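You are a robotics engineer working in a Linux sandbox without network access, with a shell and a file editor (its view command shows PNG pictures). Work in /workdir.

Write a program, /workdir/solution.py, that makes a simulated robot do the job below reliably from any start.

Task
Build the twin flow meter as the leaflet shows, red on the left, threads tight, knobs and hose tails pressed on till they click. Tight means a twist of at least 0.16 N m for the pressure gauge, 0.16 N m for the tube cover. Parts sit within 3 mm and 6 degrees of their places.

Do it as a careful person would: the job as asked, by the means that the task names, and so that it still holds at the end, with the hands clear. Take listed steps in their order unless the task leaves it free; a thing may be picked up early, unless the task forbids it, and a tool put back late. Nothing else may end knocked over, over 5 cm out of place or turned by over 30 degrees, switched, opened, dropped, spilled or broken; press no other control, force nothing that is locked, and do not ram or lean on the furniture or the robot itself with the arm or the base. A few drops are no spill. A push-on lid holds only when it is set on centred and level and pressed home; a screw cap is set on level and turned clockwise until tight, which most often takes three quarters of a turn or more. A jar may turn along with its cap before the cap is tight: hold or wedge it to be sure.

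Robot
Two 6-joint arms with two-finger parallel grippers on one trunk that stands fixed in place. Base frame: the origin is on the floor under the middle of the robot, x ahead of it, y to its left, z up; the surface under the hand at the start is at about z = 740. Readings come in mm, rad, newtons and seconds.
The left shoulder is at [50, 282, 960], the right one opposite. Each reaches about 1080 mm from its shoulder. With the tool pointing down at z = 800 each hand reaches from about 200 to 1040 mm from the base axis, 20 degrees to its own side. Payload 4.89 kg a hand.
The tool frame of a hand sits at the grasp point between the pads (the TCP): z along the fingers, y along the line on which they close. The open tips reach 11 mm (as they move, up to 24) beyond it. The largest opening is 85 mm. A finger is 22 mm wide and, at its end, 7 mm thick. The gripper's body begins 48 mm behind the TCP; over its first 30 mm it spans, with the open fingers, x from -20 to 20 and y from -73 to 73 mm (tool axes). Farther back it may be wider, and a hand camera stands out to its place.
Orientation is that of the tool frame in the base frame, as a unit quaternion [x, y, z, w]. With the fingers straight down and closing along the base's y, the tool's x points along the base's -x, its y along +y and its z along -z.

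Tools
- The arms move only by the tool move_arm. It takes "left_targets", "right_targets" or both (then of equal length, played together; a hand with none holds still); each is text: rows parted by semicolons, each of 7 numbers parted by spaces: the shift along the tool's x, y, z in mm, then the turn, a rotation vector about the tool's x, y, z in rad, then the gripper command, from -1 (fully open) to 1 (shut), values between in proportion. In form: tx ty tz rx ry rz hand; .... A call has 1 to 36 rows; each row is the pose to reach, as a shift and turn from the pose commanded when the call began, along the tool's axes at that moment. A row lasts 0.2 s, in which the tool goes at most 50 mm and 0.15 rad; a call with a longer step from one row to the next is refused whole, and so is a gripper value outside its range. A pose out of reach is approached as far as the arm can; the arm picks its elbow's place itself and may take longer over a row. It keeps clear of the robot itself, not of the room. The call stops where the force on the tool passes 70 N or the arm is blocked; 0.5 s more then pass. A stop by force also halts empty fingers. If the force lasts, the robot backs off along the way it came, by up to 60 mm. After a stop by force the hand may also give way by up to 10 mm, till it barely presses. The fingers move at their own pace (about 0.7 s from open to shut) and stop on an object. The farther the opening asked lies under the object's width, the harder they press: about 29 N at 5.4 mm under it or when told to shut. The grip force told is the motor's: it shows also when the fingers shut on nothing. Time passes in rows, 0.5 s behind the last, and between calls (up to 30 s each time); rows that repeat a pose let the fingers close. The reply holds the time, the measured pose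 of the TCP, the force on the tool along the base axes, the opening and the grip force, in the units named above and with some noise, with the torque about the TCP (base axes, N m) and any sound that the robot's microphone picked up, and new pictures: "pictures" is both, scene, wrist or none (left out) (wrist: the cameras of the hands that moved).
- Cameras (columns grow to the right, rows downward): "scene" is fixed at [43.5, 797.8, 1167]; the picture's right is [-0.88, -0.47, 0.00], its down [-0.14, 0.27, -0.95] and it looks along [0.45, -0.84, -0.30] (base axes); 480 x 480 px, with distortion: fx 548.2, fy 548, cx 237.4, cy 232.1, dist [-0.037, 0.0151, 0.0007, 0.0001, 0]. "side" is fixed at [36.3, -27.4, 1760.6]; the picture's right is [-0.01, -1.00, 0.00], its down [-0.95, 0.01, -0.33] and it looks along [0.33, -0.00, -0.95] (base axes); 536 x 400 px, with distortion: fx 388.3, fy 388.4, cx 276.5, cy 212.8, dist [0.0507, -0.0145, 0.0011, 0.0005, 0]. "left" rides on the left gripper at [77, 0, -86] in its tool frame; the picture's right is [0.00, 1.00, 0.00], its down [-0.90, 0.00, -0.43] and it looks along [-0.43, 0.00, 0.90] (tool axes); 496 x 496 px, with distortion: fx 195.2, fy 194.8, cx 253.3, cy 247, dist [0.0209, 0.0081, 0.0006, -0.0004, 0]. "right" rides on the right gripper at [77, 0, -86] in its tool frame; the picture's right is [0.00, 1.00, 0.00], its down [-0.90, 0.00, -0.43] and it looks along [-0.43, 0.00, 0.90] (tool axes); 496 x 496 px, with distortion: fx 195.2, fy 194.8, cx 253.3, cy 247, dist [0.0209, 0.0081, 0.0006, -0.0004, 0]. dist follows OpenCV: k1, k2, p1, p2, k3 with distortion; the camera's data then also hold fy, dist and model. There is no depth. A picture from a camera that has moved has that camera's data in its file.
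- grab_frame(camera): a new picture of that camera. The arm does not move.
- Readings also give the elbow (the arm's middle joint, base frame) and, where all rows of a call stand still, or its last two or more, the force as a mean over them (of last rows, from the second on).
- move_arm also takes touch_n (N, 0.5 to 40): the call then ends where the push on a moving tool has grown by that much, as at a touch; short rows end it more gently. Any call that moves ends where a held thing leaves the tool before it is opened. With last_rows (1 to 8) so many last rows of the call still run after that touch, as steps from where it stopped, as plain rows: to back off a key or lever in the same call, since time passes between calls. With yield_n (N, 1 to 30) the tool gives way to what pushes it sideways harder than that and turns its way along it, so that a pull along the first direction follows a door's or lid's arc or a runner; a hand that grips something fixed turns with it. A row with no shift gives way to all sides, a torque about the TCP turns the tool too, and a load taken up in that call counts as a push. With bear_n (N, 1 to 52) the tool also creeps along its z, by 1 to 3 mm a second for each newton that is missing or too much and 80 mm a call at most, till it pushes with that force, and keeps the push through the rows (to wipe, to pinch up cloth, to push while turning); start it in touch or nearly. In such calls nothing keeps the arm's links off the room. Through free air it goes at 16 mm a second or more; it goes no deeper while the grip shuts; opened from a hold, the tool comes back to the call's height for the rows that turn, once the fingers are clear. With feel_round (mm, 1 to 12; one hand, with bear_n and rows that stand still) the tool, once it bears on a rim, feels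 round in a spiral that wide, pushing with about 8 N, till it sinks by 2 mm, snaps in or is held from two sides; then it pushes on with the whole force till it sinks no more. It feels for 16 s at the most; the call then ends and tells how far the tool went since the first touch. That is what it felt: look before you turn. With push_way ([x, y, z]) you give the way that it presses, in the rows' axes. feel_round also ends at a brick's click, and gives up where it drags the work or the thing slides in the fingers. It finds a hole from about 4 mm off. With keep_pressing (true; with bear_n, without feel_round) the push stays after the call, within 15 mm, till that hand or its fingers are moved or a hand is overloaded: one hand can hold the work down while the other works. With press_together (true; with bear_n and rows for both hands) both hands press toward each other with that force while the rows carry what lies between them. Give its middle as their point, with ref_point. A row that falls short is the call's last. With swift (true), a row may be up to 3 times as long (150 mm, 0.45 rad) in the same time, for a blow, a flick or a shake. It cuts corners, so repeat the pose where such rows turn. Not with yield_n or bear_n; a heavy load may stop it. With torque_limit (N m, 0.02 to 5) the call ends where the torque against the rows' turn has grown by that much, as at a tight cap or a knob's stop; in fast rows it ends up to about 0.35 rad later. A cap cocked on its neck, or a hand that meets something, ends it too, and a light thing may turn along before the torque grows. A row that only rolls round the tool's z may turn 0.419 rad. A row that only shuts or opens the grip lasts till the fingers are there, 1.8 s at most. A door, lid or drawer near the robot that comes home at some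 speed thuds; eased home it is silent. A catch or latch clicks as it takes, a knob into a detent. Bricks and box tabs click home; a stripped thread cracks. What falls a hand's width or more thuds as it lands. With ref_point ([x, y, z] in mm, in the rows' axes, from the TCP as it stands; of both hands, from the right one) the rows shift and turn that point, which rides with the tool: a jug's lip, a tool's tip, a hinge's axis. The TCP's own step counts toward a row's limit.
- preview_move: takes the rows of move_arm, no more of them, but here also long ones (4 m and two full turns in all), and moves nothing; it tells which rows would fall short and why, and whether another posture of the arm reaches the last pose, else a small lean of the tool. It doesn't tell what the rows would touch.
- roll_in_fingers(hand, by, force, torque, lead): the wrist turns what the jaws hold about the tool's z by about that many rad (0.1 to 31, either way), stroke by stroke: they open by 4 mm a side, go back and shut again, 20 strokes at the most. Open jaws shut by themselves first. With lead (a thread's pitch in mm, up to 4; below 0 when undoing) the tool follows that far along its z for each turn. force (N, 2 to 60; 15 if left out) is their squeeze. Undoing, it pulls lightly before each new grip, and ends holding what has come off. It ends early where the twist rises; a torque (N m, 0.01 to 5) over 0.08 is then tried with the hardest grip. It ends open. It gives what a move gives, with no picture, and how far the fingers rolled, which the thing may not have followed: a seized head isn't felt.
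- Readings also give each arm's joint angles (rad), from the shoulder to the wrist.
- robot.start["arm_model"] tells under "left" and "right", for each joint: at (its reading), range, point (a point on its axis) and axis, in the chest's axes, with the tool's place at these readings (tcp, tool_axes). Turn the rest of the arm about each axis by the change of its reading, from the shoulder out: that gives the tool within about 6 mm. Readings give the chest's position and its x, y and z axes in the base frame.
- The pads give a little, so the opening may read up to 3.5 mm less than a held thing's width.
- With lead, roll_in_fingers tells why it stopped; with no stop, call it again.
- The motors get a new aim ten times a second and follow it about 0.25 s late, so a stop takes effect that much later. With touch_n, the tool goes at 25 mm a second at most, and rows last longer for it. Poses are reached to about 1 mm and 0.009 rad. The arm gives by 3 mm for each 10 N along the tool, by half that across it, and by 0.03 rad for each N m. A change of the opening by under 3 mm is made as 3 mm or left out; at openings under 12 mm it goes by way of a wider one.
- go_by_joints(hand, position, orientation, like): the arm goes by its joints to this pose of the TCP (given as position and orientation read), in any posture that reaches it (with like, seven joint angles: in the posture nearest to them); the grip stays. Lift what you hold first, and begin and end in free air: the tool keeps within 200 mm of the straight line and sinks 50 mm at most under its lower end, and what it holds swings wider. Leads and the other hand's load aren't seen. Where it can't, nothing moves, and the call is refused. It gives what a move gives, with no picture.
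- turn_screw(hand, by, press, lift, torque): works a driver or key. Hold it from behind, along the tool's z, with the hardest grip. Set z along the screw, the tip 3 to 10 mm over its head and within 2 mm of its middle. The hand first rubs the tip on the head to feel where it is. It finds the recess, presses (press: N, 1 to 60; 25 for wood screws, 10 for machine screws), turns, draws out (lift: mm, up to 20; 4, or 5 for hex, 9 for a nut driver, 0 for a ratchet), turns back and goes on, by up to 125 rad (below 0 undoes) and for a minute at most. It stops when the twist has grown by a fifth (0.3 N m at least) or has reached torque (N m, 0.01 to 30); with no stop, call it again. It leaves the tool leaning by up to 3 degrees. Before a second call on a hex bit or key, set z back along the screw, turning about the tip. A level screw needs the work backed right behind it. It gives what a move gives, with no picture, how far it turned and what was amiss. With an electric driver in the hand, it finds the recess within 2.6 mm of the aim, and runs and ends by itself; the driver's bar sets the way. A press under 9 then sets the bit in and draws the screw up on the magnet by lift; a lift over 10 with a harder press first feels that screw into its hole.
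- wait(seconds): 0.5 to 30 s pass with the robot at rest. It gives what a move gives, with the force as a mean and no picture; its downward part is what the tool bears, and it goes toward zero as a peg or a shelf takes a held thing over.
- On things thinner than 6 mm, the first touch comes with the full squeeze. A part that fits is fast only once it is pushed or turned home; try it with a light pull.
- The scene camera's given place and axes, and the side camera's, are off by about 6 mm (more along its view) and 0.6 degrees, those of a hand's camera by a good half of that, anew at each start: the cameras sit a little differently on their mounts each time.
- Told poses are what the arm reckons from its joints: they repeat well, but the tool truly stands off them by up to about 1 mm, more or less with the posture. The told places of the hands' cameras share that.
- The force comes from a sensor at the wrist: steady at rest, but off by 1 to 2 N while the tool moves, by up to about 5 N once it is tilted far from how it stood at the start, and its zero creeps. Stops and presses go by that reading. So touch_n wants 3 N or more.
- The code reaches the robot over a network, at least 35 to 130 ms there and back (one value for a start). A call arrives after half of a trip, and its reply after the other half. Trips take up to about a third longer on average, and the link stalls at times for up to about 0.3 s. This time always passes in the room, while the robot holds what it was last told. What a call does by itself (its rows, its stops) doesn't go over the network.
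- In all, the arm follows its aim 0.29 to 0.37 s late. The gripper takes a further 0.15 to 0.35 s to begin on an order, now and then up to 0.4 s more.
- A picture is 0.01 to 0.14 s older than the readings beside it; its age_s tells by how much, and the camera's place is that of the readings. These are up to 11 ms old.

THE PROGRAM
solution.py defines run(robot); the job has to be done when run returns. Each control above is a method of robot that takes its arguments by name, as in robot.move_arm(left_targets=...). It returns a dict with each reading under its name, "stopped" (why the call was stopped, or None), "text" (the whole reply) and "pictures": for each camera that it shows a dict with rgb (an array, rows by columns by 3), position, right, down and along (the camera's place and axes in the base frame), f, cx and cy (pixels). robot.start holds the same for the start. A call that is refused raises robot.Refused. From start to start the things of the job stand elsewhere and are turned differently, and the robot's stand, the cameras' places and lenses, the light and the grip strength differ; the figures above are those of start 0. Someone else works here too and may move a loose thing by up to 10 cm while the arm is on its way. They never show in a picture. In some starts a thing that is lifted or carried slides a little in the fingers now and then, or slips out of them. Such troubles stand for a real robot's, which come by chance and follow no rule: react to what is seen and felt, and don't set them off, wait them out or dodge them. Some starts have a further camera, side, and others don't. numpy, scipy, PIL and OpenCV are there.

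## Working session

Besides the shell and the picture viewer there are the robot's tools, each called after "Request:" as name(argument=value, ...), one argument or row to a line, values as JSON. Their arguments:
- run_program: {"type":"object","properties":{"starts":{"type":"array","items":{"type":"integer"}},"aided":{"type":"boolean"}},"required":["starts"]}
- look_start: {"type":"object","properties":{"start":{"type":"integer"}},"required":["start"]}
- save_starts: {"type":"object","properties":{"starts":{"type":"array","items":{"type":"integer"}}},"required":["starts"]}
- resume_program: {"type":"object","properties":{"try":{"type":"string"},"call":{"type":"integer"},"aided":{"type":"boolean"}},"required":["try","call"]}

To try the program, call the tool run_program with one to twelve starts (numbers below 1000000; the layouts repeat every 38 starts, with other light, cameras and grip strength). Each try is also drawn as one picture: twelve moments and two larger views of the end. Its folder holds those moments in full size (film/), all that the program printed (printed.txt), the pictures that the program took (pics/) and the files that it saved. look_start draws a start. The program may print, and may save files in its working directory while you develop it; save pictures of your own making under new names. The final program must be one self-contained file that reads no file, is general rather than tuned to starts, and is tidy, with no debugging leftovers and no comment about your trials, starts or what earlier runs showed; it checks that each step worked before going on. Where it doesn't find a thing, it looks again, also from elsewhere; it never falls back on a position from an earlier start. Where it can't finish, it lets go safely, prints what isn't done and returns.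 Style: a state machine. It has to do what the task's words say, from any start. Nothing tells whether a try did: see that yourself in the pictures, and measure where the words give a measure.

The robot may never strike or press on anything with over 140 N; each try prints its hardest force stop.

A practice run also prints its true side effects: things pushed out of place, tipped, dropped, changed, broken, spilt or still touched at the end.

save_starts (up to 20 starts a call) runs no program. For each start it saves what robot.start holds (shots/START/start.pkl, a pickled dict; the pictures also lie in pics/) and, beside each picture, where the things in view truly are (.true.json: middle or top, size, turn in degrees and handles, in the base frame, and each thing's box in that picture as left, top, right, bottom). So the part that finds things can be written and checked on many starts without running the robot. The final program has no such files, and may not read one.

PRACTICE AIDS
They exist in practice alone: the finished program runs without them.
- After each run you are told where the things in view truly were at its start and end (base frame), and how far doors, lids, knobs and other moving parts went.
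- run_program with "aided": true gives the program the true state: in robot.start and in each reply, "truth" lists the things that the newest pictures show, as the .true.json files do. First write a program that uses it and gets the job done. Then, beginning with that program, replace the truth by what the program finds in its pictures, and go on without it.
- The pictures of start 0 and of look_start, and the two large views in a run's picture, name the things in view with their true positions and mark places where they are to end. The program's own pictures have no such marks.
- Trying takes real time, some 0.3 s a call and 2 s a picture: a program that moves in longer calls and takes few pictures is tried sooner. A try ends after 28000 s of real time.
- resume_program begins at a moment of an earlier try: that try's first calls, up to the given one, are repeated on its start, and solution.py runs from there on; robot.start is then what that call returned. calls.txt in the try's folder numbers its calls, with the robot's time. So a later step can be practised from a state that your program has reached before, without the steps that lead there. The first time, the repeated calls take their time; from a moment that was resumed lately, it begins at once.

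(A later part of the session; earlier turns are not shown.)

```bash
cd /workdir; cat src/d_views.py src/e_parts.py
```

```text
# --------------------------------------------------------------------------
# Pictures
# --------------------------------------------------------------------------

# Ranges of hue (degrees), saturation and value, after white balance.
COLOURS = {
    "red": ((-14, 12), (0.45, 2), (0.08, 2)),
    "green": ((118, 158), (0.39, 2), (0.10, 2)),
    "brass": ((35, 58), (0.42, 2), (0.10, 2)),
    "bronze": ((27, 36), (0.33, 0.60), (0.15, 2)),
    "dark": ((-99, 399), (-1, 0.26), (-1, 0.33)),
    "white": ((-99, 399), (-1, 0.14), (0.50, 2)),
    "tinted": ((-99, 399), (0.33, 2), (0.08, 2)),
    "clear": ((-99, 399), (-1, 2), (-1, 2)),
    "blue mat": ((208, 234), (0.24, 0.55), (0.15, 2)),
    "green mat": ((128, 165), (0.14, 0.33), (0.18, 2)),
    "yellow mat": ((40, 49), (0.42, 0.63), (0.40, 2)),
    "table": ((-99, 399), (-1, 0.11), (0.33, 2)),
}
COLOUR_SOFTNESS = (4, 0.08, 0.06)
MATS = ("blue mat", "green mat", "yellow mat")
MAT_BRIGHTNESS = 140     # pictures that show the blue mat darker than this are brightened
USEFUL_ROWS = 376        # below these, a hand camera sees only its gripper


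def sample(image, pixels, interpolation=cv2.INTER_LINEAR):
    """The image's values at any array of pixel positions; zero outside of it."""
    flat = pixels.reshape(-1, 2).astype(np.float32)
    values = cv2.remap(image, np.resize(flat, (len(flat) // 512 + 1, 512, 2)), None, interpolation)
    return np.float32(values.reshape(-1, *image.shape[2:])[:len(flat)]).reshape(pixels.shape[:-1] + image.shape[2:])


def colour_cast(pixels):
    """A camera's tint, as the grey things among these pixels suggest it."""
    pale = pixels[(pixels.max(1) < 250) & (pixels.min(1) > 70)]
    tints, cast = pale / pale.mean(1, keepdims=True), np.ones(3, np.float32)
    for tolerance in (0.32, 0.2, 0.12):
        grey = tints[np.ptp(tints / cast, axis=1) < tolerance]
        if len(grey) > 200:
            cast = np.median(grey, axis=0)
    return cast


def colour_map(image, name):
    """How well each pixel has the named colour, from 0 to 255."""
    hsv = cv2.cvtColor(cv2.GaussianBlur(np.float32(image), (0, 0), 0.6) / 255, cv2.COLOR_RGB2HSV)
    hsv[..., 0] = (hsv[..., 0] + 60) % 360 - 60
    fit = 255
    for channel, (low, high), softness in zip(cv2.split(hsv), COLOURS[name], COLOUR_SOFTNESS):
        fit = fit * np.clip(np.minimum(channel - low, high - channel) / softness + 1, 0, 1)
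    return cv2.convertScaleAbs(fit)


def brightened(rgb):
    """Makes up for the short exposure of a picture with much white in it."""
    mat = rgb[::3, ::3].max(2)[colour_map(rgb[::3, ::3], "blue mat") > 200]
    return cv2.convertScaleAbs(rgb, alpha=np.clip(MAT_BRIGHTNESS / np.median(mat), 1, 1.4) if len(mat) > 500 else 1)


class View:
    """A white-balanced picture of a hand camera, with the calibrated pose of that camera."""

    def __init__(self, hand, picture):
        self.hand = hand
        self.focal = np.array([picture["f"], picture["fy"]], np.float32)
        self.middle = np.array([picture["cx"], picture["cy"]], np.float32)
        self.distortion = [float(k) for k in picture["dist"][:4]]
        axes = np.column_stack([picture[name] for name in ("right", "down", "along")])
        self.told = Pose(np.array(picture["position"], float), Rotation.from_matrix(axes).as_matrix())
        self.correct(hand.mount)
        rgb = np.float32(picture["rgb"][:USEFUL_ROWS])
        self.unhidden = np.zeros(rgb.shape[:2], np.uint8)
        self.unhidden[4:-6, 4:-4] = 1
        for box in finger_boxes(hand.width):
            outline = self.project(hand.pose.to_base(lattice(*box).reshape(-1, 3)))
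            cv2.fillConvexPoly(self.unhidden, cv2.convexHull(outline.round().astype(np.int32)), 0)
        hand.casts.append(colour_cast(rgb[self.unhidden > 0][::7]))
        self.image = brightened(rgb / np.median(hand.casts, axis=0))
        self.maps = {}

    def correct(self, mount):
        """Applies the mount's error: a shift in mm and a turn in hundredths of a rad."""
        self.place = self.told.to_base(mount[:3])
        self.axes = self.told.axes @ turn(mount[3:] / 100)

    def project(self, points):
        local = (points - self.place.astype(points.dtype)) @ self.axes.astype(points.dtype)
        depth = np.maximum(local[..., 2], 1)
        x, y = np.clip(local[..., 0] / depth, -2, 2), np.clip(local[..., 1] / depth, -2, 2)
        k1, k2, p1, p2 = self.distortion
        r2 = x * x + y * y
        gain = 1 + r2 * (k1 + k2 * r2) + 2 * (p1 * y + p2 * x)
        return np.stack([x * gain + p2 * r2, y * gain + p1 * r2], -1) * self.focal + self.middle

    def shows(self, points):
        return sample(self.unhidden, self.project(points), cv2.INTER_NEAREST) > 0

    def colour(self, name, pixels):
        """How well each of these pixels has that colour, from 0 to 1."""
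        if name not in self.maps:
            self.maps[name] = colour_map(self.image, name)
        return sample(self.maps[name], pixels) / 255


def colour_shares(views, grid, names, nearness):
    """For each colour and each place of a grid, the share of views that show it there; near views count most."""
    grid = np.float32(grid)
    shares, total = dict.fromkeys(names, 0), 1e-6
    for view in views:
        pixels = view.project(grid)
        weight = sample(view.unhidden, pixels, cv2.INTER_NEAREST) * (200 / norm(grid - np.float32(view.place))) ** nearness
        total += weight
        for name in shares:
            shares[name] += weight * view.colour(name, pixels)
    return {name: share / total for name, share in shares.items()}


class Outline(NamedTuple):
    """Points on edges as one view sees them, their outward normals, and how much each counts."""
    points: np.ndarray
    normals: np.ndarray
    weights: np.ndarray
    colours: tuple = ()


def find_edges(view, outline, reach):
    """Searches across each outline point; gives the edges' pixels, their normals and weights."""
    pixels = view.project(outline.points)
    along = unit(view.project(outline.points + 0.1 * unit(np.cross(outline.normals, outline.points - view.place))) - pixels)
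    across = along[:, ::-1] * [1, -1]
    across *= np.sign(np.sum(across * (view.project(outline.points + outline.normals) - pixels), 1))[:, None]
    steps = np.arange(-reach - 1, reach + 1.01, 0.5)
    line = pixels[:, None] + steps[:, None] * across[:, None]
    colours = sum(sample(view.image, line + k * along[:, None], cv2.INTER_CUBIC) for k in (-0.7, 0, 0.7)) / 3
    slope = norm(colours[:, 2:] - colours[:, :-2])
    before, here, after = slope[:, :-2], slope[:, 1:-1], slope[:, 2:]
    peaks = np.where((here >= before) & (here >= after), here * np.exp(-0.7 * (steps[2:-2] / reach) ** 2), 0)
    for name, which in outline.colours:
        inside, outside = (view.colour(name, line[which, 2:-2] + k * across[which, None]) for k in (-1.5, 1.5))
        peaks[which] *= 0.15 + 0.85 * inside * (1 - 0.8 * outside * (name != "clear"))
    best = np.arange(len(pixels)), peaks.argmax(1)
    bend = np.minimum(before[best] - 2 * here[best] + after[best], -1e-6)
    shift = steps[2:-2][best[1]] + np.clip(0.25 * (before[best] - after[best]) / bend, -0.5, 0.5)
    return pixels + shift[:, None] * across, across, outline.weights * np.clip(peaks[best] / 10 - 0.25, 0, 1)


class Fit(NamedTuple):
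    state: np.ndarray
    quality: float


def fit_edges(views, outline_of, start, spread, reaches):
    """Adjusts a state till its outlines lie on edges; gives it and the share of points that do.

    The spread tells how far each number of the state may be expected to lie from its start.
    """
    start, spread = np.array(start, float), np.array(spread, float)
    state = start

    def misses(trial):
        return np.concatenate([np.sum((view.project(outline_of(trial, view).points) - pixels) * across, 1)
                               for view, (pixels, across, _) in zip(views, edges)])

    for reach in reaches:
        edges = [find_edges(view, outline_of(state, view), reach) for view in views]
        weights = np.concatenate([weight for _, _, weight in edges])
        miss = misses(state)
        slopes = np.column_stack([(misses(state + 0.01 * way) - miss) / 0.01 for way in np.eye(len(state))])
        step = np.zeros(len(state))
        for _ in range(5):
            robust = weights / (1 + ((miss + slopes @ step) / (0.25 * reach)) ** 2)
            normal = slopes.T @ (slopes * robust[:, None]) + np.diag(spread ** -2)
            step = -np.linalg.solve(normal, slopes.T @ (robust * miss) + (state - start) / spread ** 2)
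        state = state + step
    expected = sum(outline_of(state, view).weights.sum() for view in views)
    return Fit(state, weights @ np.exp(-misses(state) ** 2) / max(expected, 8))


# --------------------------------------------------------------------------
# Finding the block
# --------------------------------------------------------------------------

def rectangle_edges(x, y, count):
    shares = np.linspace(0.12, 0.88, count)
    points = [(np.interp(t, (0, 1), x), side, 0) for side in y for t in shares]
    points += [(side, np.interp(t, (0, 1), y), 0) for side in x for t in shares]
    return np.array(points), np.repeat([[0, -1, 0], [0, 1, 0], [-1, 0, 0], [1, 0, 0]], count, 0)


FACE_POINTS, FACE_NORMALS = map(np.vstack, zip(
    rectangle_edges((-46.8, 46.8), (-104.2, 104.2), 12),
    rectangle_edges((-42, -16), (10, 22), 4),
    rectangle_edges((-42, -16), (-22, -10), 4)))


def block_pose(state):
    """The block's state is the middle of its top and its turn in hundredths of a rad."""
    return Pose(state[:3], turn(UP * state[3] / 100))


def block_state(pose):
    return np.array([*pose.place, 100 * math.atan2(pose.axes[1, 0], pose.axes[0, 0])])


def block_outline(state, view):
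    """The edges of the block's top and of the red and green patches on it."""
    if len(state) > 4:
        view.correct(state[4:])
    pose = block_pose(state)
    points = pose.to_base(FACE_POINTS)
    return Outline(points, FACE_NORMALS @ pose.axes.T, view.shows(points) * 1.0)


def search_block(view, height):
    """Looks for a red and a green patch side by side; gives the best block state and its quality."""
    grid = lattice(np.arange(100, 750), np.arange(-500, 500), [height])[:, :, 0]
    pixels = view.project(np.float32(grid))
    patches = []
    for name in ("red", "green"):
        _, _, stats, middles = cv2.connectedComponentsWithStats(np.uint8(view.colour(name, pixels) > 0.5))
        sized = (stats[:, cv2.CC_STAT_AREA] > 100) & (stats[:, cv2.CC_STAT_AREA] < 520)
        patches.append([grid[0, 0] + (row, column, 0) for column, row in middles[sized]])
    fits = [Fit(np.zeros(4), 0)]
    for red, green in itertools.product(*patches):
        if abs(norm(red - green) - 32) < 7:
            ahead = np.cross(unit(red - green), UP)
            start = [*((red + green) / 2 + 29 * ahead), 100 * math.atan2(ahead[1], ahead[0])]
            fits.append(fit_edges([view], block_outline, start, (8, 8, 8, 10), (8, 6, 4, 3, 2, 1.5)))
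    return max(fits, key=lambda fit: fit.quality)


def refit_block(view, state):
    """Fits the block to a view from a state that may be some mm off."""
    return fit_edges([view], block_outline, state, (8, 8, 0.01, 8), (10, 7, 5, 3, 2, 1.5))


def guess_mount(hand, views, height):
    """From views with the camera on opposite sides of the block, tells the camera's shift from the block's place."""
    seen = np.array([search_block(view, height).state for view in views])
    rows = [np.hstack([np.eye(3), -view.axes]) for view in views] + [np.eye(3, 6, 3) / 5]
    answer = np.linalg.lstsq(np.vstack(rows), [*seen[:, :3].ravel(), 0, 0, 0])[0]
    hand.mount = hand.mount + [*answer[3:], 0, 0, 0]
    return np.array([*answer[:3], seen[:, 3].mean()])


def calibrate(hand, views, block, height_spread):
    """Fits the camera's mount and the block to several views of one hand; gives the block and the quality."""
    spread = (20, 20, height_spread, 10, 4, 4, 7, 0.8, 0.8, 0.8)
    start = np.array([*block, *hand.mount])
    state, quality = fit_edges(views, block_outline, start, spread, (9, 7, 5, 3, 2, 1.5, 1.5))
    hand.mount = state[4:]
    for view in views:
        view.correct(hand.mount)
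    return Fit(state[:4], quality)


# --------------------------------------------------------------------------
# Finding the parts
# --------------------------------------------------------------------------

# Clear plastic draws what is behind it toward a grey; in judging that, brightness counts less than colour.
CLEAR_TINT = np.float32([125, 135, 138])
SUBDUED = np.float32(np.eye(3) - 0.6 / 3)


def silhouette(kind, foot, axis, eye):
    """Outline points of one or many poses of a part, their outward normals, and how much of each is seen.

    A point lies on a flank (end 0, flare to either side) or on the rounded rim at the low or high end
    (end -1 or 1), where the spread places it along the rim and a flare turns it into the corner.
    """
    height, radius, rounding, end, spread, flare = kind.template
    along = np.sum((eye - foot) * axis, -1, keepdims=True)
    toward = eye - foot - along * axis
    off_axis = np.maximum(norm(toward), 1)[..., None]
    basis = np.stack([axis, toward / off_axis, np.cross(axis, toward / off_axis)], -2)
    rise = along - height
    reach = np.hypot(rise, off_axis)
    sideways = spread * abs(rise) / reach + flare
    perspective = (abs(flare) * radius / np.maximum(off_axis, radius))
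    normals = unit(np.stack([end * off_axis / reach, perspective - end * rise / reach, sideways], -1))
    points = unit(normals * np.float32([0, 1, 1])) * (radius - rounding)[:, None] + normals * rounding[:, None]
    points[..., 0] += height
    low, high, widest = kind.widest[:3]
    exit_height = height + (np.sqrt(np.maximum(widest ** 2 - points[..., 2] ** 2, 0)) - points[..., 1]) * rise / off_axis
    behind = (radius < widest) & (np.maximum(height, exit_height) > low + 0.5) & (np.minimum(height, exit_height) < high - 0.5)
    behind |= (off_axis < radius) & (end * rise <= 0)
    behind |= (height < kind.sunk) & (axis[..., 2:] > 0.95)
    lengths = np.where(end == 0, off_axis / reach, np.hypot(1, spread * rise / reach) / np.hypot(1, spread))
    return foot[..., None, :] + points @ basis, normals @ basis, ~behind * lengths


def part_outline(part, view):
    points, normals, seen = silhouette(part.kind, part.foot, part.axis, view.place)
    return Outline(points, normals, seen * view.shows(points), part.kind.colours)


def likeness(kind, feet, axes, views, margin):
    """For many poses: the evidence along their outlines, and its mean from 0 to 1.

    An outline is borne out where the right colour lies just inside of it and another just outside.
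    """
    totals, counts = np.zeros((2, len(kind.colours), len(feet)))
    for view in views:
        points, normals, seen = silhouette(kind, np.float32(feet), np.float32(axes), np.float32(view.place))
        step = np.float32(margin * norm(feet[0] - view.place) / view.focal[0])
        inner = view.project(points - normals * np.minimum(step, 0.7 * kind.template[1])[:, None])
        outer = view.project(points + normals * step)
        seen = seen * sample(view.unhidden, outer, cv2.INTER_NEAREST)
        around = sample(view.image, outer)
        change = sample(view.image, inner) - around
        for index, (name, which) in enumerate(kind.colours):
            if name == "clear":
                veil, shift = (CLEAR_TINT - around[:, which]) @ SUBDUED, change[:, which] @ SUBDUED
                along = np.sum(shift * unit(veil), -1)
                stray = norm(shift - np.clip(along, 0, 0.7 * norm(veil))[..., None] * unit(veil))
                fit = np.clip(along / (2 + 0.2 * norm(veil)), 0, 1) / (1 + (stray / 15) ** 2)
            else:
                inside, outside = (view.colour(name, pixels[:, which]) for pixels in (inner, outer))
                fit = inside * np.minimum(norm(change[:, which]) / 45, 1) * (1 - 0.6 * outside)
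            totals[index] += np.sum(fit * seen[:, which], 1)
            counts[index] += seen[:, which].sum(1)
    shares = {name: share for (name, _), share in zip(kind.colours, totals / (counts + 3))}
    telling = np.where(axes[:, 2] > 0.3, shares[kind.marker.colour], shares[kind.widest.colour])
    quality = np.sqrt(totals.sum(0) / (counts.sum(0) + 3) * telling)
    return (quality - 0.2) * counts.sum(0) ** 0.3, quality


def nearest_views(views, point, count):
    return sorted((view for view in views if view.shows(point)), key=lambda view: norm(view.place - point))[:count]


RESTING_AXES = np.vstack([[UP] * 4, circle(30), unit(circle(12) + 1.4 * UP)])


def search_pose(kind, spot, views, floor):
    """Finds the pose most like the pictures, with the marker piece near a spot and the lowest point on the floor.

    Each axis starts a line of ever finer guesses, and the worse lines are dropped on the way.
    The floor is a range of heights.
    """
    random = np.random.default_rng(0)
    marker = kind.marker_height
    axes = np.vstack([RESTING_AXES] + [-UP] * 4 * (kind is GAUGE))
    rims = np.array([(height - marker, piece.radius) for piece in kind.pieces for height in piece[:2]])
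    spots = np.resize(spot, axes.shape)
    for lines, scale in ((24, 1), (14, 0.8), (8, 0.6), (5, 0.45), (4, 0.35), (3, 0.25), (2, 0.17), (1, 0.1)):
        count = len(axes)
        jitter = random.normal(0, 1, (2, count, 1 + 200 // (count + 2), 3))
        jitter[:, :, 0] = 0
        spots = (spots[:, None] + 4 * scale * jitter[0]).reshape(-1, 3)
        axes = unit(axes[:, None] + min(scale, 0.4) * 8 / kind.length * jitter[1]).reshape(-1, 3)
        under = np.min(np.column_stack([axes[:, 2], -norm(axes[:, :2])]) @ rims.T, 1)
        spots[:, 2] = np.clip(spots[:, 2] + under, *floor) - under
        evidence, quality = likeness(kind, spots - marker * axes, axes, views, 1.2 + 1.8 * scale)
        unsteady = np.clip(5 * np.minimum(abs(axes[:, 2]), norm(axes[:, :2])) - 1, 0, 1)
        evidence *= 1 - np.where((axes[:, 2] > 0) & (kind.most_lean > 30), 0.03, 0.25) * unsteady
        best = evidence.reshape(count, -1).argmax(1) + np.arange(count) * jitter.shape[2]
        best = best[np.argsort(-evidence[best])[:lines]]
        spots, axes = spots[best], axes[best]
        if quality.max() < 0.3 - 0.12 * scale:
            break
    return Part(kind, spots[0] - marker * axes[0], axes[0], quality[best[0]])


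def fit_part(part, views, shift=(3, 3, 3), tilt=(15, 15), reaches=(3, 2, 1.5, 1.5)):
    """Fits a part to edges; it may shift by some mm, and tilt upward and sideways by some hundredths of a rad."""
    ways = upright_frame(part.axis)[:, :2]

    def posed(state):
        axis = unit(part.axis + ways @ state[3:] / 100)
        return Part(part.kind, part.middle + state[:3] - axis * part.kind.length / 2, axis)

    state, _ = fit_edges(views, lambda state, view: part_outline(posed(state), view), np.zeros(5), (*shift, *tilt), reaches)
    fitted = posed(state)
    fitted.quality = quality_of(fitted, views)
    return fitted


def quality_of(part, views):
    return likeness(part.kind, part.foot[None], part.axis[None], views, 1.4)[1][0]


def bore_sign(knob, views):
    """Above zero if the knob's foot shows the dark bore, below zero if it shows a plain face."""
    ring = 7.5 * circle(12) @ upright_frame(knob.axis).T
    middle = knob.foot + np.vstack([0.25 * ring, np.zeros(3)])
    total = 0
    for view in views:
        facing = unit(knob.foot - view.place) @ knob.axis
        if facing > 0.25 and view.shows(knob.foot):
            inner, outer = (sample(view.image, view.project(points)).max(1) for points in (middle, knob.foot + ring))
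            total += (0.8 - np.mean(inner) / np.median(outer)) * (facing * 200 / norm(knob.foot - view.place)) ** 2
    return total


def right_way_up(part, views):
    """Tells a knob's foot from its top, which the outline does not."""
    if part.kind in (RED_KNOB, GREEN_KNOB):
        return max((part, part.flipped()), key=lambda sense: bore_sign(sense, views))
    return part


def sharpness(part, view):
    """How far the corners at a part's top stand out, in a close view from the side."""
    points, normals, _, _ = part_outline(part, view)
    _, _, _, end, _, flare = part.kind.template
    lines = points[:, None] + np.linspace(-2.5, 2, 19)[:, None] * normals[:, None]
    tints = unit(sample(view.image, view.project(lines)) + 10)
    from_inside, from_outside = norm(tints - tints[:, :1]), norm(tints - tints[:, -1:])
    filled = np.mean(from_outside / (from_inside + from_outside + 1e-6), axis=1)
    return filled[(end > 0) & (flare != 0)].mean() - 0.7 * filled[(end > 0) & (flare == 0)].mean()


def is_seated(step, block, view):
    """Whether a view shows the step's part in its seat. The floor of an empty bore is grey."""
    kind = step.kind
    if step.fastening is Fastening.DROP:
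        top = block.to_base((step.x, step.y, step.home + kind.length) + lattice((-2, 0, 2), (-2, 0, 2), [0]))
        return view.colour("tinted", view.project(top)).mean() > 0.5
    feet = block.to_base([(step.x, step.y, height) for height in np.arange(step.home - 3, step.entered + 4, 0.5)])
    share = {Fastening.PRESS: 0.5, Fastening.STAND: 0.9, Fastening.SCREW: 1.1}[step.fastening]
    return likeness(kind, feet, np.resize(UP, feet.shape), [view], 1.2)[1].max() > share * kind.least_quality


def distinct(parts):
    """The parts without those that lie in an earlier one."""
    kept = []
    for part in parts:
        if all(other.distance(part.at(part.kind.marker_height)) > 1 and other.distance(part.middle) > 1 for other in kept):
            kept.append(part)
    return kept


def blobs(grid, share, radius, allowed):
    """The places of a grid where a colour's share forms a blob of that radius, the clearest first."""
    size = 0.6 * radius / norm(grid[1, 0, 0] - grid[0, 0, 0])
    heat = ndimage.gaussian_filter(share, (size, size, 1))
    heat = (heat - 0.7 * ndimage.gaussian_filter(heat, (2 * size, 2 * size, 0))) * allowed
    flat = heat.max(2)
    while flat.max() > 0.02:
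        row, column = map(int, np.unravel_index(flat.argmax(), flat.shape))
        yield grid[row, column, heat[row, column].argmax()]
        cv2.circle(flat, (column, row), round(3 + size), 0, -1)
```

```bash
cd /workdir; cat src/f_bench.py src/g_grasps.py
```

```text
# --------------------------------------------------------------------------
# The bench
# --------------------------------------------------------------------------

# The bench's frame has its origin in the middle of the blue mat's top, with x away from the robot.
TABLE_BOX = ((-160, -900, -60), (330, 900, -MAT_HEIGHT))
MAT_BOXES = [((-125, low, -MAT_HEIGHT), (125, high, 0)) for low, high in ((-205, 205), (230, 700), (-700, -230))]
GAP_MIDDLE = 217.5
HOLDERS = {kind: [(x, y, 16, radius) for y in ys] for kind, x, ys, radius in (
    (GAUGE, 85, [0], 9), (TAIL, 20, [143, -143], 8.5), (TUBE, 88, [110, -110], 12.5), (COVER, 80, [175, -175], 13))}
HOLDER_POSTS = sum(HOLDERS.values(), [])
LEAFLET_FOOT, LEAFLET_NORMAL = np.array([135.5, 0, -MAT_HEIGHT]), unit(np.array([-265.0, 0, 153]))
TALLEST_NEIGHBOUR = 105.0
PRINT_HEIGHT = 25.0      # up to which a small mark on a mat can seem to rise
ROBOT_PLATE = ((-300, -600, 0), (155, 600, 830))


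def find_mat(views, block):
    """The bench's frame, from the blue mat as the nearest views show it."""
    grid = np.float32(block.place + lattice(np.arange(-250, 350), np.arange(-400, 400), [-BLOCK_HEIGHT])[:, :, 0])
    blue = np.uint8(colour_shares(views, grid, ["blue mat"], 8)["blue mat"] > 0.6)
    contours, _ = cv2.findContours(cv2.morphologyEx(blue, cv2.MORPH_OPEN, np.ones((9, 9))),
                                   cv2.RETR_EXTERNAL, cv2.CHAIN_APPROX_SIMPLE)
    for (column, row), size, degrees in map(cv2.minAreaRect, contours):
        if norm(np.sort(size) - (249, 409)) < 15:
            return Pose(grid[0, 0] + (row, column, 0), turn(-UP * math.radians((degrees + 45) % 90 - 45)))
    raise Trouble("the blue mat is not to be seen")


class Bench:
    """What stands where: block, mats, holders, the neighbours' things, and the loose and the mounted parts."""

    def __init__(self, block, mat):
        self.block, self.mat = block, mat
        self.loose, self.mounted, self.last_seen, self.refuted, self.first_views = [], [], [], [], []
        self.cells = mat.to_base(lattice(np.arange(-123, 124, 3), np.arange(-468, 469, 3), [0])[:, :, 0])
        self.clutter = np.zeros(self.cells.shape[:2], np.float32)

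    def parts(self):
        return self.loose + [part.carried_to(self.block) for part in self.mounted]

    def without(self, part):
        bench = copy.copy(self)
        bench.loose = [other for other in self.loose if other is not part]
        return bench

    def refute(self, part):
        self.loose.remove(part)
        self.refuted.append(part)

    def transit_floor(self):
        """The height above which hands and loads pass over everything."""
        return 20 + max([self.mat.place[2] + TALLEST_NEIGHBOUR] + [part.extent()[1] for part in self.parts()])

    def support(self, points):
        """The height of the table, mat or block under each point."""
        heights = self.mat.place[2] - MAT_HEIGHT
        for pose, boxes in ((self.mat, MAT_BOXES), (self.block, BLOCK_BOXES[:1])):
            local = pose.to_local(points)[..., :2]
            for low, high in boxes:
                heights = np.where(np.all((local > low[:2]) & (local < high[:2]), -1), pose.place[2] + high[2], heights)
        return heights

    def floor_range(self, spot, kind):
        """The heights between which the lowest point of a part at this spot can lie."""
        offsets = np.linspace(-1, 1, 7) * (kind.length / 2 + 3)
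        heights = self.support(spot + lattice(offsets, offsets, [0]))
        heights = heights[heights <= max(spot[2], heights.min())]
        return heights.min() - 1, heights.max() + 5

    def solids(self, near, reach=190):
        """Distance functions of all that comes within reach of a point."""
        def in_frame(pose, distance, *shape):
            return lambda points: distance(pose.to_local(points), *shape)

        leaflet = in_frame(self.mat, lambda local: (local - LEAFLET_FOOT) @ LEAFLET_NORMAL)
        pushed_back = -min([0] + [leaflet(part.middle) - part.kind.radius for part in self.loose])
        solids = [partial(box_distance, low=ROBOT_PLATE[0], high=ROBOT_PLATE[1]), lambda points: leaflet(points) + pushed_back]
        for pose, boxes, posts in ((self.mat, [TABLE_BOX] + MAT_BOXES, HOLDER_POSTS), (self.block, BLOCK_BOXES, FITTINGS)):
            solids += [in_frame(pose, box_distance, *box) for box in boxes]
            solids += [in_frame(pose, cylinder_distance, np.array([x, y, 0]), UP, height, radius)
                       for x, y, height, radius in posts]
        solids += [part.distance for part in self.parts()]
        return [solid for solid in solids if solid(near) < reach]

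    def prongs(self):
        """Points on parts, posts and the block's corners, any of which could poke into a flat side of a hand."""
        rims = [pose.to_base((x, y, height * share) + radius * circle(12)) for share in (0.5, 1)
                for pose, posts in ((self.mat, HOLDER_POSTS), (self.block, FITTINGS)) for x, y, height, radius in posts]
        xs, ys, zs = zip(*BLOCK_BOXES[0])
        corners = self.block.to_base(lattice(xs, ys, np.linspace(*zs, 7)).reshape(-1, 3))
        return np.vstack([corners, *rims, *(part.points() for part in self.parts())])

    def intrusion(self, points):
        """How deep the points dip, all told, into what seems to stand on the neighbouring mats."""
        local = self.mat.to_local(points)
        heights = sample(self.clutter, ((local - self.mat.to_local(self.cells[0, 0])) / 3)[..., 1::-1])
        return np.sum(np.clip(heights - np.maximum(local[..., 2], 0), 0, 15))

    def bare_pixels(self, view):
        """Where a view shows the smooth, plain colour of a neighbouring mat."""
        image = np.log(cv2.GaussianBlur(np.float32(view.image), (0, 0), 1.0) + 15)
        tint = image - image.mean(2, keepdims=True)
        cells = self.cells[::3, ::3]
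        pixels = view.project(cells[view.shows(cells)])
        plain = np.zeros(image.shape[:2], bool)
        for name in MATS if len(pixels) else ():
            examples = sample(tint, pixels)[view.colour(name, pixels) > 0.3]
            if len(examples) > 10:
                plain |= norm(tint - np.median(examples, 0)) < 0.13
        smooth = norm(cv2.morphologyEx(image, cv2.MORPH_GRADIENT, np.ones((3, 3)))) < 0.14
        return np.float32(plain & smooth & (view.image.max(2) > 45))

    def map_clutter(self, views):
        """Estimates heights on the neighbouring mats: a place is free if bare mat is seen through it."""
        beside = abs(self.mat.to_local(self.cells)[..., 1]) > 233
        levels = np.arange(2, TALLEST_NEIGHBOUR, 4)
        grid = np.float32(self.cells[beside][:, None] + np.outer(levels, UP))
        free, weight, count = np.zeros((3, *grid.shape[:2]))
        for view in views:
            eye, pixels = np.float32(view.place), view.project(grid)
            behind = self.mat.to_local(eye + (grid - eye) * (eye[2] - self.mat.place[2]) / (eye - grid)[..., 2:])
            on_mat = (abs(behind[..., 0]) < 122) & (abs(abs(behind[..., 1]) - GAP_MIDDLE) > 16)
            seen = on_mat * sample(view.unhidden, pixels, cv2.INTER_NEAREST) / norm(grid - eye) ** 2
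            free += seen * sample(self.bare_pixels(view), pixels)
            weight += seen
            count += seen > 0
        gain = np.cumsum((0.45 * np.exp(-levels / 60) - free / (weight + 1e-12)) * np.minimum(count / 3, 1) - 0.03, 1)
        heights = np.zeros_like(self.clutter)
        heights[beside] = (levels[gain.argmax(1)] + 2) * (gain.max(1) > 0.3)
        heights = np.where(heights > PRINT_HEIGHT, heights, cv2.morphologyEx(heights, cv2.MORPH_OPEN, np.ones((3, 3))))
        for part in self.loose:
            heights[np.min([part.distance(self.cells + UP * level) for level in (0, 10, 20)], 0) < 9] = 0
        heights = cv2.morphologyEx(heights, cv2.MORPH_CLOSE, np.ones((5, 5)))
        self.clutter = cv2.GaussianBlur(cv2.dilate(heights, np.ones((5, 5))), (0, 0), 1.0)

    def settled(self, part, views):
        """A part that all but stands or lies on something flat is taken to do just that, if the pictures allow."""
        kind, level = part.kind, self.support(part.at(np.linspace(0.2, 0.8, 3) * part.kind.length))
        if standing := abs(part.lean - 90) > 73:
            axis = UP * np.sign(part.axis[2])
        elif abs(part.lean - 90) < 28 and np.ptp(level) == 0:
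            axis = unit(part.axis * [1, 1, 0])
        else:
            return part
        flat = Part(kind, part.middle - axis * kind.length / 2, axis)
        floors = self.support(flat.points() * 0.7 + flat.middle * 0.3)
        drops = np.array([floors.min(), floors.max()]) + self.holder_lift(flat) - flat.extent()[0]
        flat.foot = flat.foot + UP * drops[abs(drops).argmin()]
        flat = fit_part(flat, views, (3, 3, 0.05), (0.05, 0.05 if standing else 15))
        close = norm(flat.middle - part.middle) < 4 and norm(flat.axis - part.axis) * kind.length < 8
        return flat if close or flat.quality > part.quality - 0.1 else part

    def in_holder(self, part):
        place = self.mat.to_local(part.foot)[:2]
        return part.lean < 8 and any(math.dist(place, holder[:2]) < 6 for holder in HOLDERS.get(part.kind, ()))

    def holder_lift(self, part):
        return {GAUGE: 4, TAIL: 2}.get(part.kind, 0) * self.in_holder(part)

    def taken(self, point):
        """Whether the point lies in the block or in a part that is known."""
        return block_distance(self.block, point) < 2 or any(part.distance(point) < 1 for part in self.parts())

    def is_new(self, part):
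        """Whether the first survey showed nothing like it there, so that it is no fitting or print."""
        near = nearest_views(self.first_views, part.middle, 6)
        return len(near) > 1 and fit_part(part, near).quality < 0.6 * part.quality

    def credit(self, part):
        """By how much a sighting passes.

        Parts are often in their holders or where they were last seen, and seldom far off. Only one that
        has fallen comes to lie on the block or against the leaflet.
        """
        x, y, _ = self.mat.to_local(part.middle)
        if not -165 < x < 142 or self.taken(part.middle):
            return -1
        known, doubts = (sum(other.kind is part.kind and norm(other.middle - part.middle) < 10 for other in others)
                         for others in (self.last_seen, self.refuted))
        oddness = (x > 126 or part.extent()[0] > self.block.place[2] - 25) + 0.0012 * max(abs(y) - 215, 0)
        if oddness and self.is_new(part):
            oddness = 0.05
        return part.quality - part.kind.least_quality + 0.15 * (self.in_holder(part) or known) - 0.1 * doubts - oddness

    def sightings(self, kind, spots, views, count):
        """The best parts of a kind at these spots, none twice; it looks on while one is in doubt."""
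        credits, kept = {}, []
        for index, spot in enumerate(spots):
            if index > 14 and sum(credits[part] > 0.17 for part in kept) >= count:
                break
            near = nearest_views(views, spot, 6)
            if len(near) < 2 or self.taken(spot):
                continue
            part = search_pose(kind, spot, near, self.floor_range(spot, kind))
            if part.quality > 0.8 * kind.least_quality:
                part = fit_part(part, near)
                credits[part] = self.credit(part)
                kept = distinct(sorted((part for part in kept + [part] if credits[part] > 0), key=credits.get, reverse=True))
        return kept[:count]

    def find_parts(self, views, wanted):
        """Looks for a part of each wanted kind, the large ones first."""
        grid = self.mat.to_base(lattice(np.arange(-168, 142, 3), np.arange(-399, 400, 3), np.arange(-7, 60, 3)))
        shares = colour_shares(views, grid, {piece.colour for kind in wanted for piece in (kind.marker, kind.widest)}, 4)
        rise = grid[..., 2] - self.support(grid)
        self.last_seen, self.loose = self.loose, []
        for kind in sorted(dict.fromkeys(wanted), key=lambda kind: -kind.radius):
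            likely = [self.mat.to_base((x, y, kind.marker_height + 1)) for x, y, _, _ in HOLDERS.get(kind, ())]
            likely += [part.at(kind.marker_height) for part in self.last_seen if part.kind is kind]
            allowed = (rise > 1) & (rise < kind.marker_height + kind.radius + 15)
            spots = [itertools.islice(blobs(grid, shares[piece.colour], piece.radius, allowed), 150)
                     for piece in dict.fromkeys((kind.marker, kind.widest))]
            self.loose += [self.refined(part, nearest_views(views, part.middle, 6), views)
                           for part in self.sightings(kind, itertools.chain(likely, *spots), views, wanted.count(kind))]
        self.first_views = self.first_views or views

    def refined(self, part, views, seen_in):
        part = right_way_up(self.settled(part, views), views)
        part.seen_in = seen_in
        return part

    def hides(self, part, view):
        """Whether the block or another part stands between a part and the camera."""
        ray = np.linspace(part.middle, view.place, 50)[3:]
        gaps = [other.distance(ray) for other in self.parts() if other is not part]
        return np.min(gaps + [block_distance(self.block, ray)]) < 4

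    def look_closer(self, part, fresh):
        """Puts a better fit in place of a loose part, from fresh views of one hand and its earlier ones.

        Gives None if the fresh views do not bear the part out.
        """
        kind = part.kind
        earlier = [view for view in part.seen_in if view.hand is fresh[0].hand and not self.hides(part, view)]
        fresh = [view for view in fresh if not self.hides(part, view)] or fresh
        views = fresh + nearest_views(earlier, part.middle, 3)
        rival = search_pose(kind, part.at(kind.marker_height), views, self.floor_range(part.middle, kind))
        own, rival = (self.refined(fit_part(guess, views), views, part.seen_in) for guess in (part, rival))
        best = rival if rival.quality > own.quality + 0.06 else own
        if min(quality_of(best, fresh) / 0.8, quality_of(best, fresh[-1:]) / 0.4) < kind.least_quality:
            return None
        self.loose[self.loose.index(part)] = best
        return best
# --------------------------------------------------------------------------
# Choosing grasps and placements
# --------------------------------------------------------------------------

MOST_TILT = 47.0
GRAZE = 1.5
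OTHER_ARM_POSTS = np.array([[60.0, 420.0], [50.0, 282.0]])


class Purpose(Enum):
    SEAT = auto()
    PASS_ON = auto()
    MOVE = auto()


class Grasp(NamedTuple):
    cost: float
    pose: Pose
    width: float         # of the part between the pads
    gap: float           # opening on the way in
    standoff: float      # length of the straight way in
    purpose: Purpose
    part: Part = None


def variants(cost, tips, axes, width, standoff, purpose):
    """One way to hold a part, with the camera to either side and with a wide or a narrow opening."""
    place = tips - axes[:, 2] * tip_length(width)
    return [Grasp(cost + extra + 5 * (purpose is Purpose.PASS_ON and side > 0), Pose(place, axes * [side, side, 1]),
                  width, width + play, standoff, purpose)
            for side in (1, -1) for play, extra in ((10, 0), (6, 4))]


def side_depths(kind):
    """How far the tips may go past the axis of a lying part, each with its cost."""
    deepest = min(kind.radius - 2, kind.radius / 2 + 0.6)
    return [(deepest, 0), (0.65 * deepest, 6)]


def flank_grasps(kind, pitch):
    """Ways to hold a part by its flanks, in its own frame, with the tool at so many degrees to its axis."""
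    z = -turn(LEFT * math.radians(pitch)) @ UP
    axes = np.column_stack([np.cross(LEFT, z), LEFT, z])
    balance = kind.marker_height if kind is TAIL else kind.length / 2
    ways = []
    if pitch <= kind.most_lean:
        middle = (kind.end_grip + kind.length) / 2
        ways += [(0.4 * pitch + 1.5 * less + abs(aside),
                  UP * middle + z * (middle - kind.end_grip - less) + axes[:, 0] * aside, Purpose.SEAT)
                 for less in (0, 1.5, 3) for aside in ((0, 4, -4) if kind.radius < 15 else (0,))]
    if pitch == 90:
        ways += [(15 + 2 * rank + extra, UP * height + z * depth, Purpose.PASS_ON)
                 for rank, height in enumerate(kind.side_grips) for depth, extra in side_depths(kind)]
    if pitch >= 40:
        corner = PAD_HALF_WIDTH * np.sign(90 - pitch) * axes[:, 0]
        ways += [(45 + extra + 30 * (pitch > 135), UP * (balance + shift) - AHEAD * depth - corner, Purpose.MOVE)
                 for shift in np.arange(-4, 4.5) * (1 + kind.length / 20) for depth, extra in side_depths(kind)]
    heights, surface = np.arange(0.5, kind.length), Part(kind, np.zeros(3), UP).points()
    for cost, tips, purpose in ways:
        x, _, beyond = Pose(tips, axes).to_local(np.outer(heights, UP)).T
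        radii = kind.radii(heights) * (abs(x) < PAD_HALF_WIDTH) * (beyond < 0)
        touched = heights[radii > max(radii.max() - 2, 0)]
        if len(touched) >= 5:
            if purpose is Purpose.MOVE:
                cost += 0.5 * abs(touched.mean() - balance) + max(10 - len(touched), 0)
            standoff = 22 + min(max((tips - surface) @ z), 2 * kind.radius)
            yield from variants(cost, tips, axes, 2 * radii.max(), standoff, purpose)


def end_grasps(kind):
    """Ways to hold a short part by its two ends, in its own frame."""
    for aside in (0, 3, -3, 6, -6) if kind.length < 60 else ():
        tips = UP * kind.length / 2 - AHEAD * side_depths(kind)[0][0] + LEFT * aside
        yield from variants(60 + abs(aside), tips, frame(-AHEAD, LEFT), kind.length, 22 + 2 * kind.radius, Purpose.MOVE)


@cache
def local_grasps(kind):
    """All ways to hold a part in its own frame, in groups of one direction of approach."""
    groups = [flank_grasps(kind, pitch) for pitch in (0, 10, 20, 30, 40, 50, 60, 75, 90, 105, 120, 135, 150)]
    return [group for group in map(list, groups + [end_grasps(kind)]) if group]


def gap_grasps(bench, part):
    """Ways to hold a small part that lies in a gap between the mats, with both fingers in that gap."""
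    x, y, z = bench.mat.to_local(part.points()).T
    if part.kind.radius < 10 and np.ptp(x) < 60 and z.mean() < 2 and abs(abs(y.mean()) - GAP_MIDDLE) < 10:
        tips = bench.mat.to_base(((x.min() + x.max()) / 2, math.copysign(GAP_MIDDLE, y.mean()), max(z.mean() - 4, -8)))
        for grasp in variants(30, tips, frame(-UP, bench.mat.axes[:, 1]), np.ptp(x), 35, Purpose.MOVE):
            yield grasp._replace(part=part)


def grasps(part):
    """All ways to hold a part with the tool not too far from upright, in the base frame."""
    senses = [part, part.flipped()] if part.kind.symmetric else [part]
    for sense, degrees in itertools.product(senses, range(0, 360, 15)):
        own = Pose(sense.foot, upright_frame(sense.axis) @ turn(UP * math.radians(degrees)))
        for group in local_grasps(part.kind):
            tilt = degrees_between(own.axes @ group[0].pose.axes[:, 2], -UP)
            for grasp in group if tilt <= MOST_TILT else ():
                yield grasp._replace(cost=grasp.cost + 0.15 * tilt + 0.002 * tilt ** 2, part=sense,
                                     pose=Pose(own.to_base(grasp.pose.place), own.axes @ grasp.pose.axes))


def cheapest_first(costs, surcharge):
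    """Yields indices and totals in the order of cost plus surcharge, working out as few surcharges as it can."""
    queue = [(cost, index, False) for index, cost in enumerate(costs) if cost < math.inf]
    heapq.heapify(queue)
    while queue:
        cost, index, final = heapq.heappop(queue)
        if final:
            yield index, cost
        elif (extra := surcharge(index)) < math.inf:
            heapq.heappush(queue, (cost + extra, index, True))


def closeness(room):
    """A cost that grows as the room shrinks: a graze is a last resort, and a clash is out of the question."""
    room = np.maximum(room, -GRAZE)
    return np.select([room > 0.5, room > -GRAZE], [40 * np.exp(-room / 1.2) + 6 * np.exp(-room / 6), 150], math.inf)


def crowding(solids, points):
    """For sets of points, the cost of their closeness to the solids."""
    return closeness([solid(points).min(-1) for solid in solids]).sum(0)


def poking(prongs, pose, *gaps):
    """The cost of the prongs' closeness to a hand at these openings."""
    return closeness(min(hand_distance(pose, gap, prongs).min() for gap in gaps))


def arm_strain(hand, pose):
    """A cost for turning to a pose and for nearing the arm's limits; without bound beyond them."""
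    outliers = np.vstack([pose.to_base([(90, 0, -100), (0, 0, -100)]), hand.wrist_points(pose)])
    room = norm((outliers * -hand.mirror * [-1, 1, -1])[:, None, :2] - OTHER_ARM_POSTS).min()
    if room < 105 or not hand.reaches(pose):
        return math.inf
    roll = hand.roll(pose)
    return abs(roll - hand.roll(hand.pose)) + 8 * max(abs(roll) - 2.3, 0) + 0.3 * max(140 - room, 0)


def ranked_grasps(bench, hand, part):
    """Yields the grasps of a part that are free for a hand, the best first, with their full costs."""
    options = [*grasps(part), *gap_grasps(bench, part)]
    solids, prongs = bench.solids(part.middle), bench.without(part).prongs()
    tips = np.array([grasp.pose.to_base(tip_points(round(grasp.gap))) for grasp in options])
    at_tips = crowding(bench.solids(part.middle, 40 + part.kind.length / 2), tips)

    def surcharge(index):
        grasp = options[index]
        strain = max(arm_strain(hand, grasp.pose.backed(distance)) for distance in (0, grasp.standoff))
        if strain == math.inf:
            return strain
        points = grasp.pose.to_base(hand_points(round(grasp.gap)))
        sweep = np.vstack([points - grasp.pose.axes[:, 2] * distance for distance in (0, 3, 15, grasp.standoff)])
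        if (room := crowding(solids, sweep)) < math.inf:
            room = max(room, poking(prongs, grasp.pose, grasp.width, grasp.gap))
        return strain + max(room - at_tips[index], 0) + 5 * math.sqrt(bench.intrusion(points))

    for index, cost in cheapest_first([grasp.cost for grasp in options] + at_tips, surcharge):
        yield options[index]._replace(cost=cost)


def peering_poses(bench, hand, point):
    """Yields free poses that bring the camera close over a point, the closest first."""
    solids, prongs, poses = bench.solids(point), bench.prongs(), []
    for degrees, tilt in itertools.product(range(0, 360, 30), (0.3, 0)):
        axes = downward(degrees) @ turn(-LEFT * tilt)
        place = point - axes @ CAMERA_PLACE
        poses += [Pose(np.array([*place[:2], point[2] + height + tip_length(0)]), axes) for height in (12, 30, 50)]

    def surcharge(index):
        lower = poses[index].shifted(-5 * UP)
        points = lower.to_base(hand_points(0))
        return (arm_strain(hand, lower) + 4 * max(crowding(solids, points), poking(prongs, lower, 0))
                + 50 * bench.intrusion(points + 5 * UP))

    heights = [pose.to_base(CAMERA_PLACE)[2] - point[2] for pose in poses]
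    for index, cost in cheapest_first(heights, surcharge):
        if cost < 200:
            yield poses[index]


def placement(load, foot, axes):
    """The tool's pose that brings its load to a foot and to axes; their x is toward where the tool then points."""
    toward = UP if abs(load.axis[2]) < 0.9 else AHEAD
    tool = axes @ frame(load.axis, toward).T
    return Pose(foot - tool @ load.foot, tool)


def ranked_placements(bench, hand, targets):
    """Yields the tool's poses for targets of cost, foot and axes that are free for a hand, the best first."""
    prongs, gap = bench.prongs(), round(hand.width + 10)

    def surcharge(index):
        pose = placement(hand.load, *targets[index][1:]).shifted(3 * UP)
        strain = arm_strain(hand, pose)
        if strain == math.inf:
            return strain
        return strain + max(crowding(bench.solids(pose.place), pose.to_base(hand_points(gap))), poking(prongs, pose, gap))

    for index, _ in cheapest_first([cost for cost, _, _ in targets], surcharge):
        yield placement(hand.load, *targets[index][1:])


def free_spots(bench, hand, origin):
    """Targets for standing or laying the load on the blue mat, or just above it if the fingers reach lower.

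    Those cost least that have room around them, a short way from where the load came from and toward the back.
    """
    kind, targets = hand.load.kind, []
    places = bench.mat.to_base(lattice(np.arange(-100, 101, 10), np.arange(-185, 186, 10), [0]).reshape(-1, 3))
    solids = [solid for solid in bench.solids(bench.mat.place, 400) if solid(places + UP * 3).max() > 25]
    for degrees, lying in itertools.product(range(0, 360, 30), (False, True)):
        axes = frame(heading(degrees), -UP) if lying else frame(UP, heading(degrees))
        foot = lying * (UP * kind.radius - axes[:, 2] * kind.length / 2)
        pose = placement(hand.load, foot, axes)
        if degrees_between(pose.axes[:, 2], -UP) < MOST_TILT + 15:
            fall = max(-pose.to_base(hand_points(round(hand.width)))[:, 2].min(), 0)
            feet = places + foot + UP * fall
            spine = feet[:, None] + np.outer(np.linspace(3, kind.length - 3, 5), axes[:, 2])
            room = np.min([solid(spine).min(1) for solid in solids], axis=0) - kind.radius
            margin = (np.array([125, 205]) - abs(bench.mat.to_local(spine)[..., :2])).min((1, 2))
            costs = (1.5 * np.maximum(35 - room, 0) + 1.5 * np.maximum(35 - margin, 0) + 25 * lying + 10 * fall
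                     + np.interp(norm(places - origin), (0, 110, 400), (22, 0, 25))
                     + 0.2 * np.maximum(-20 - bench.mat.to_local(places)[:, 0], 0))
            targets += [(cost, foot, axes) for cost, foot in zip(costs[room > 5], feet[room > 5])]
    return targets
```

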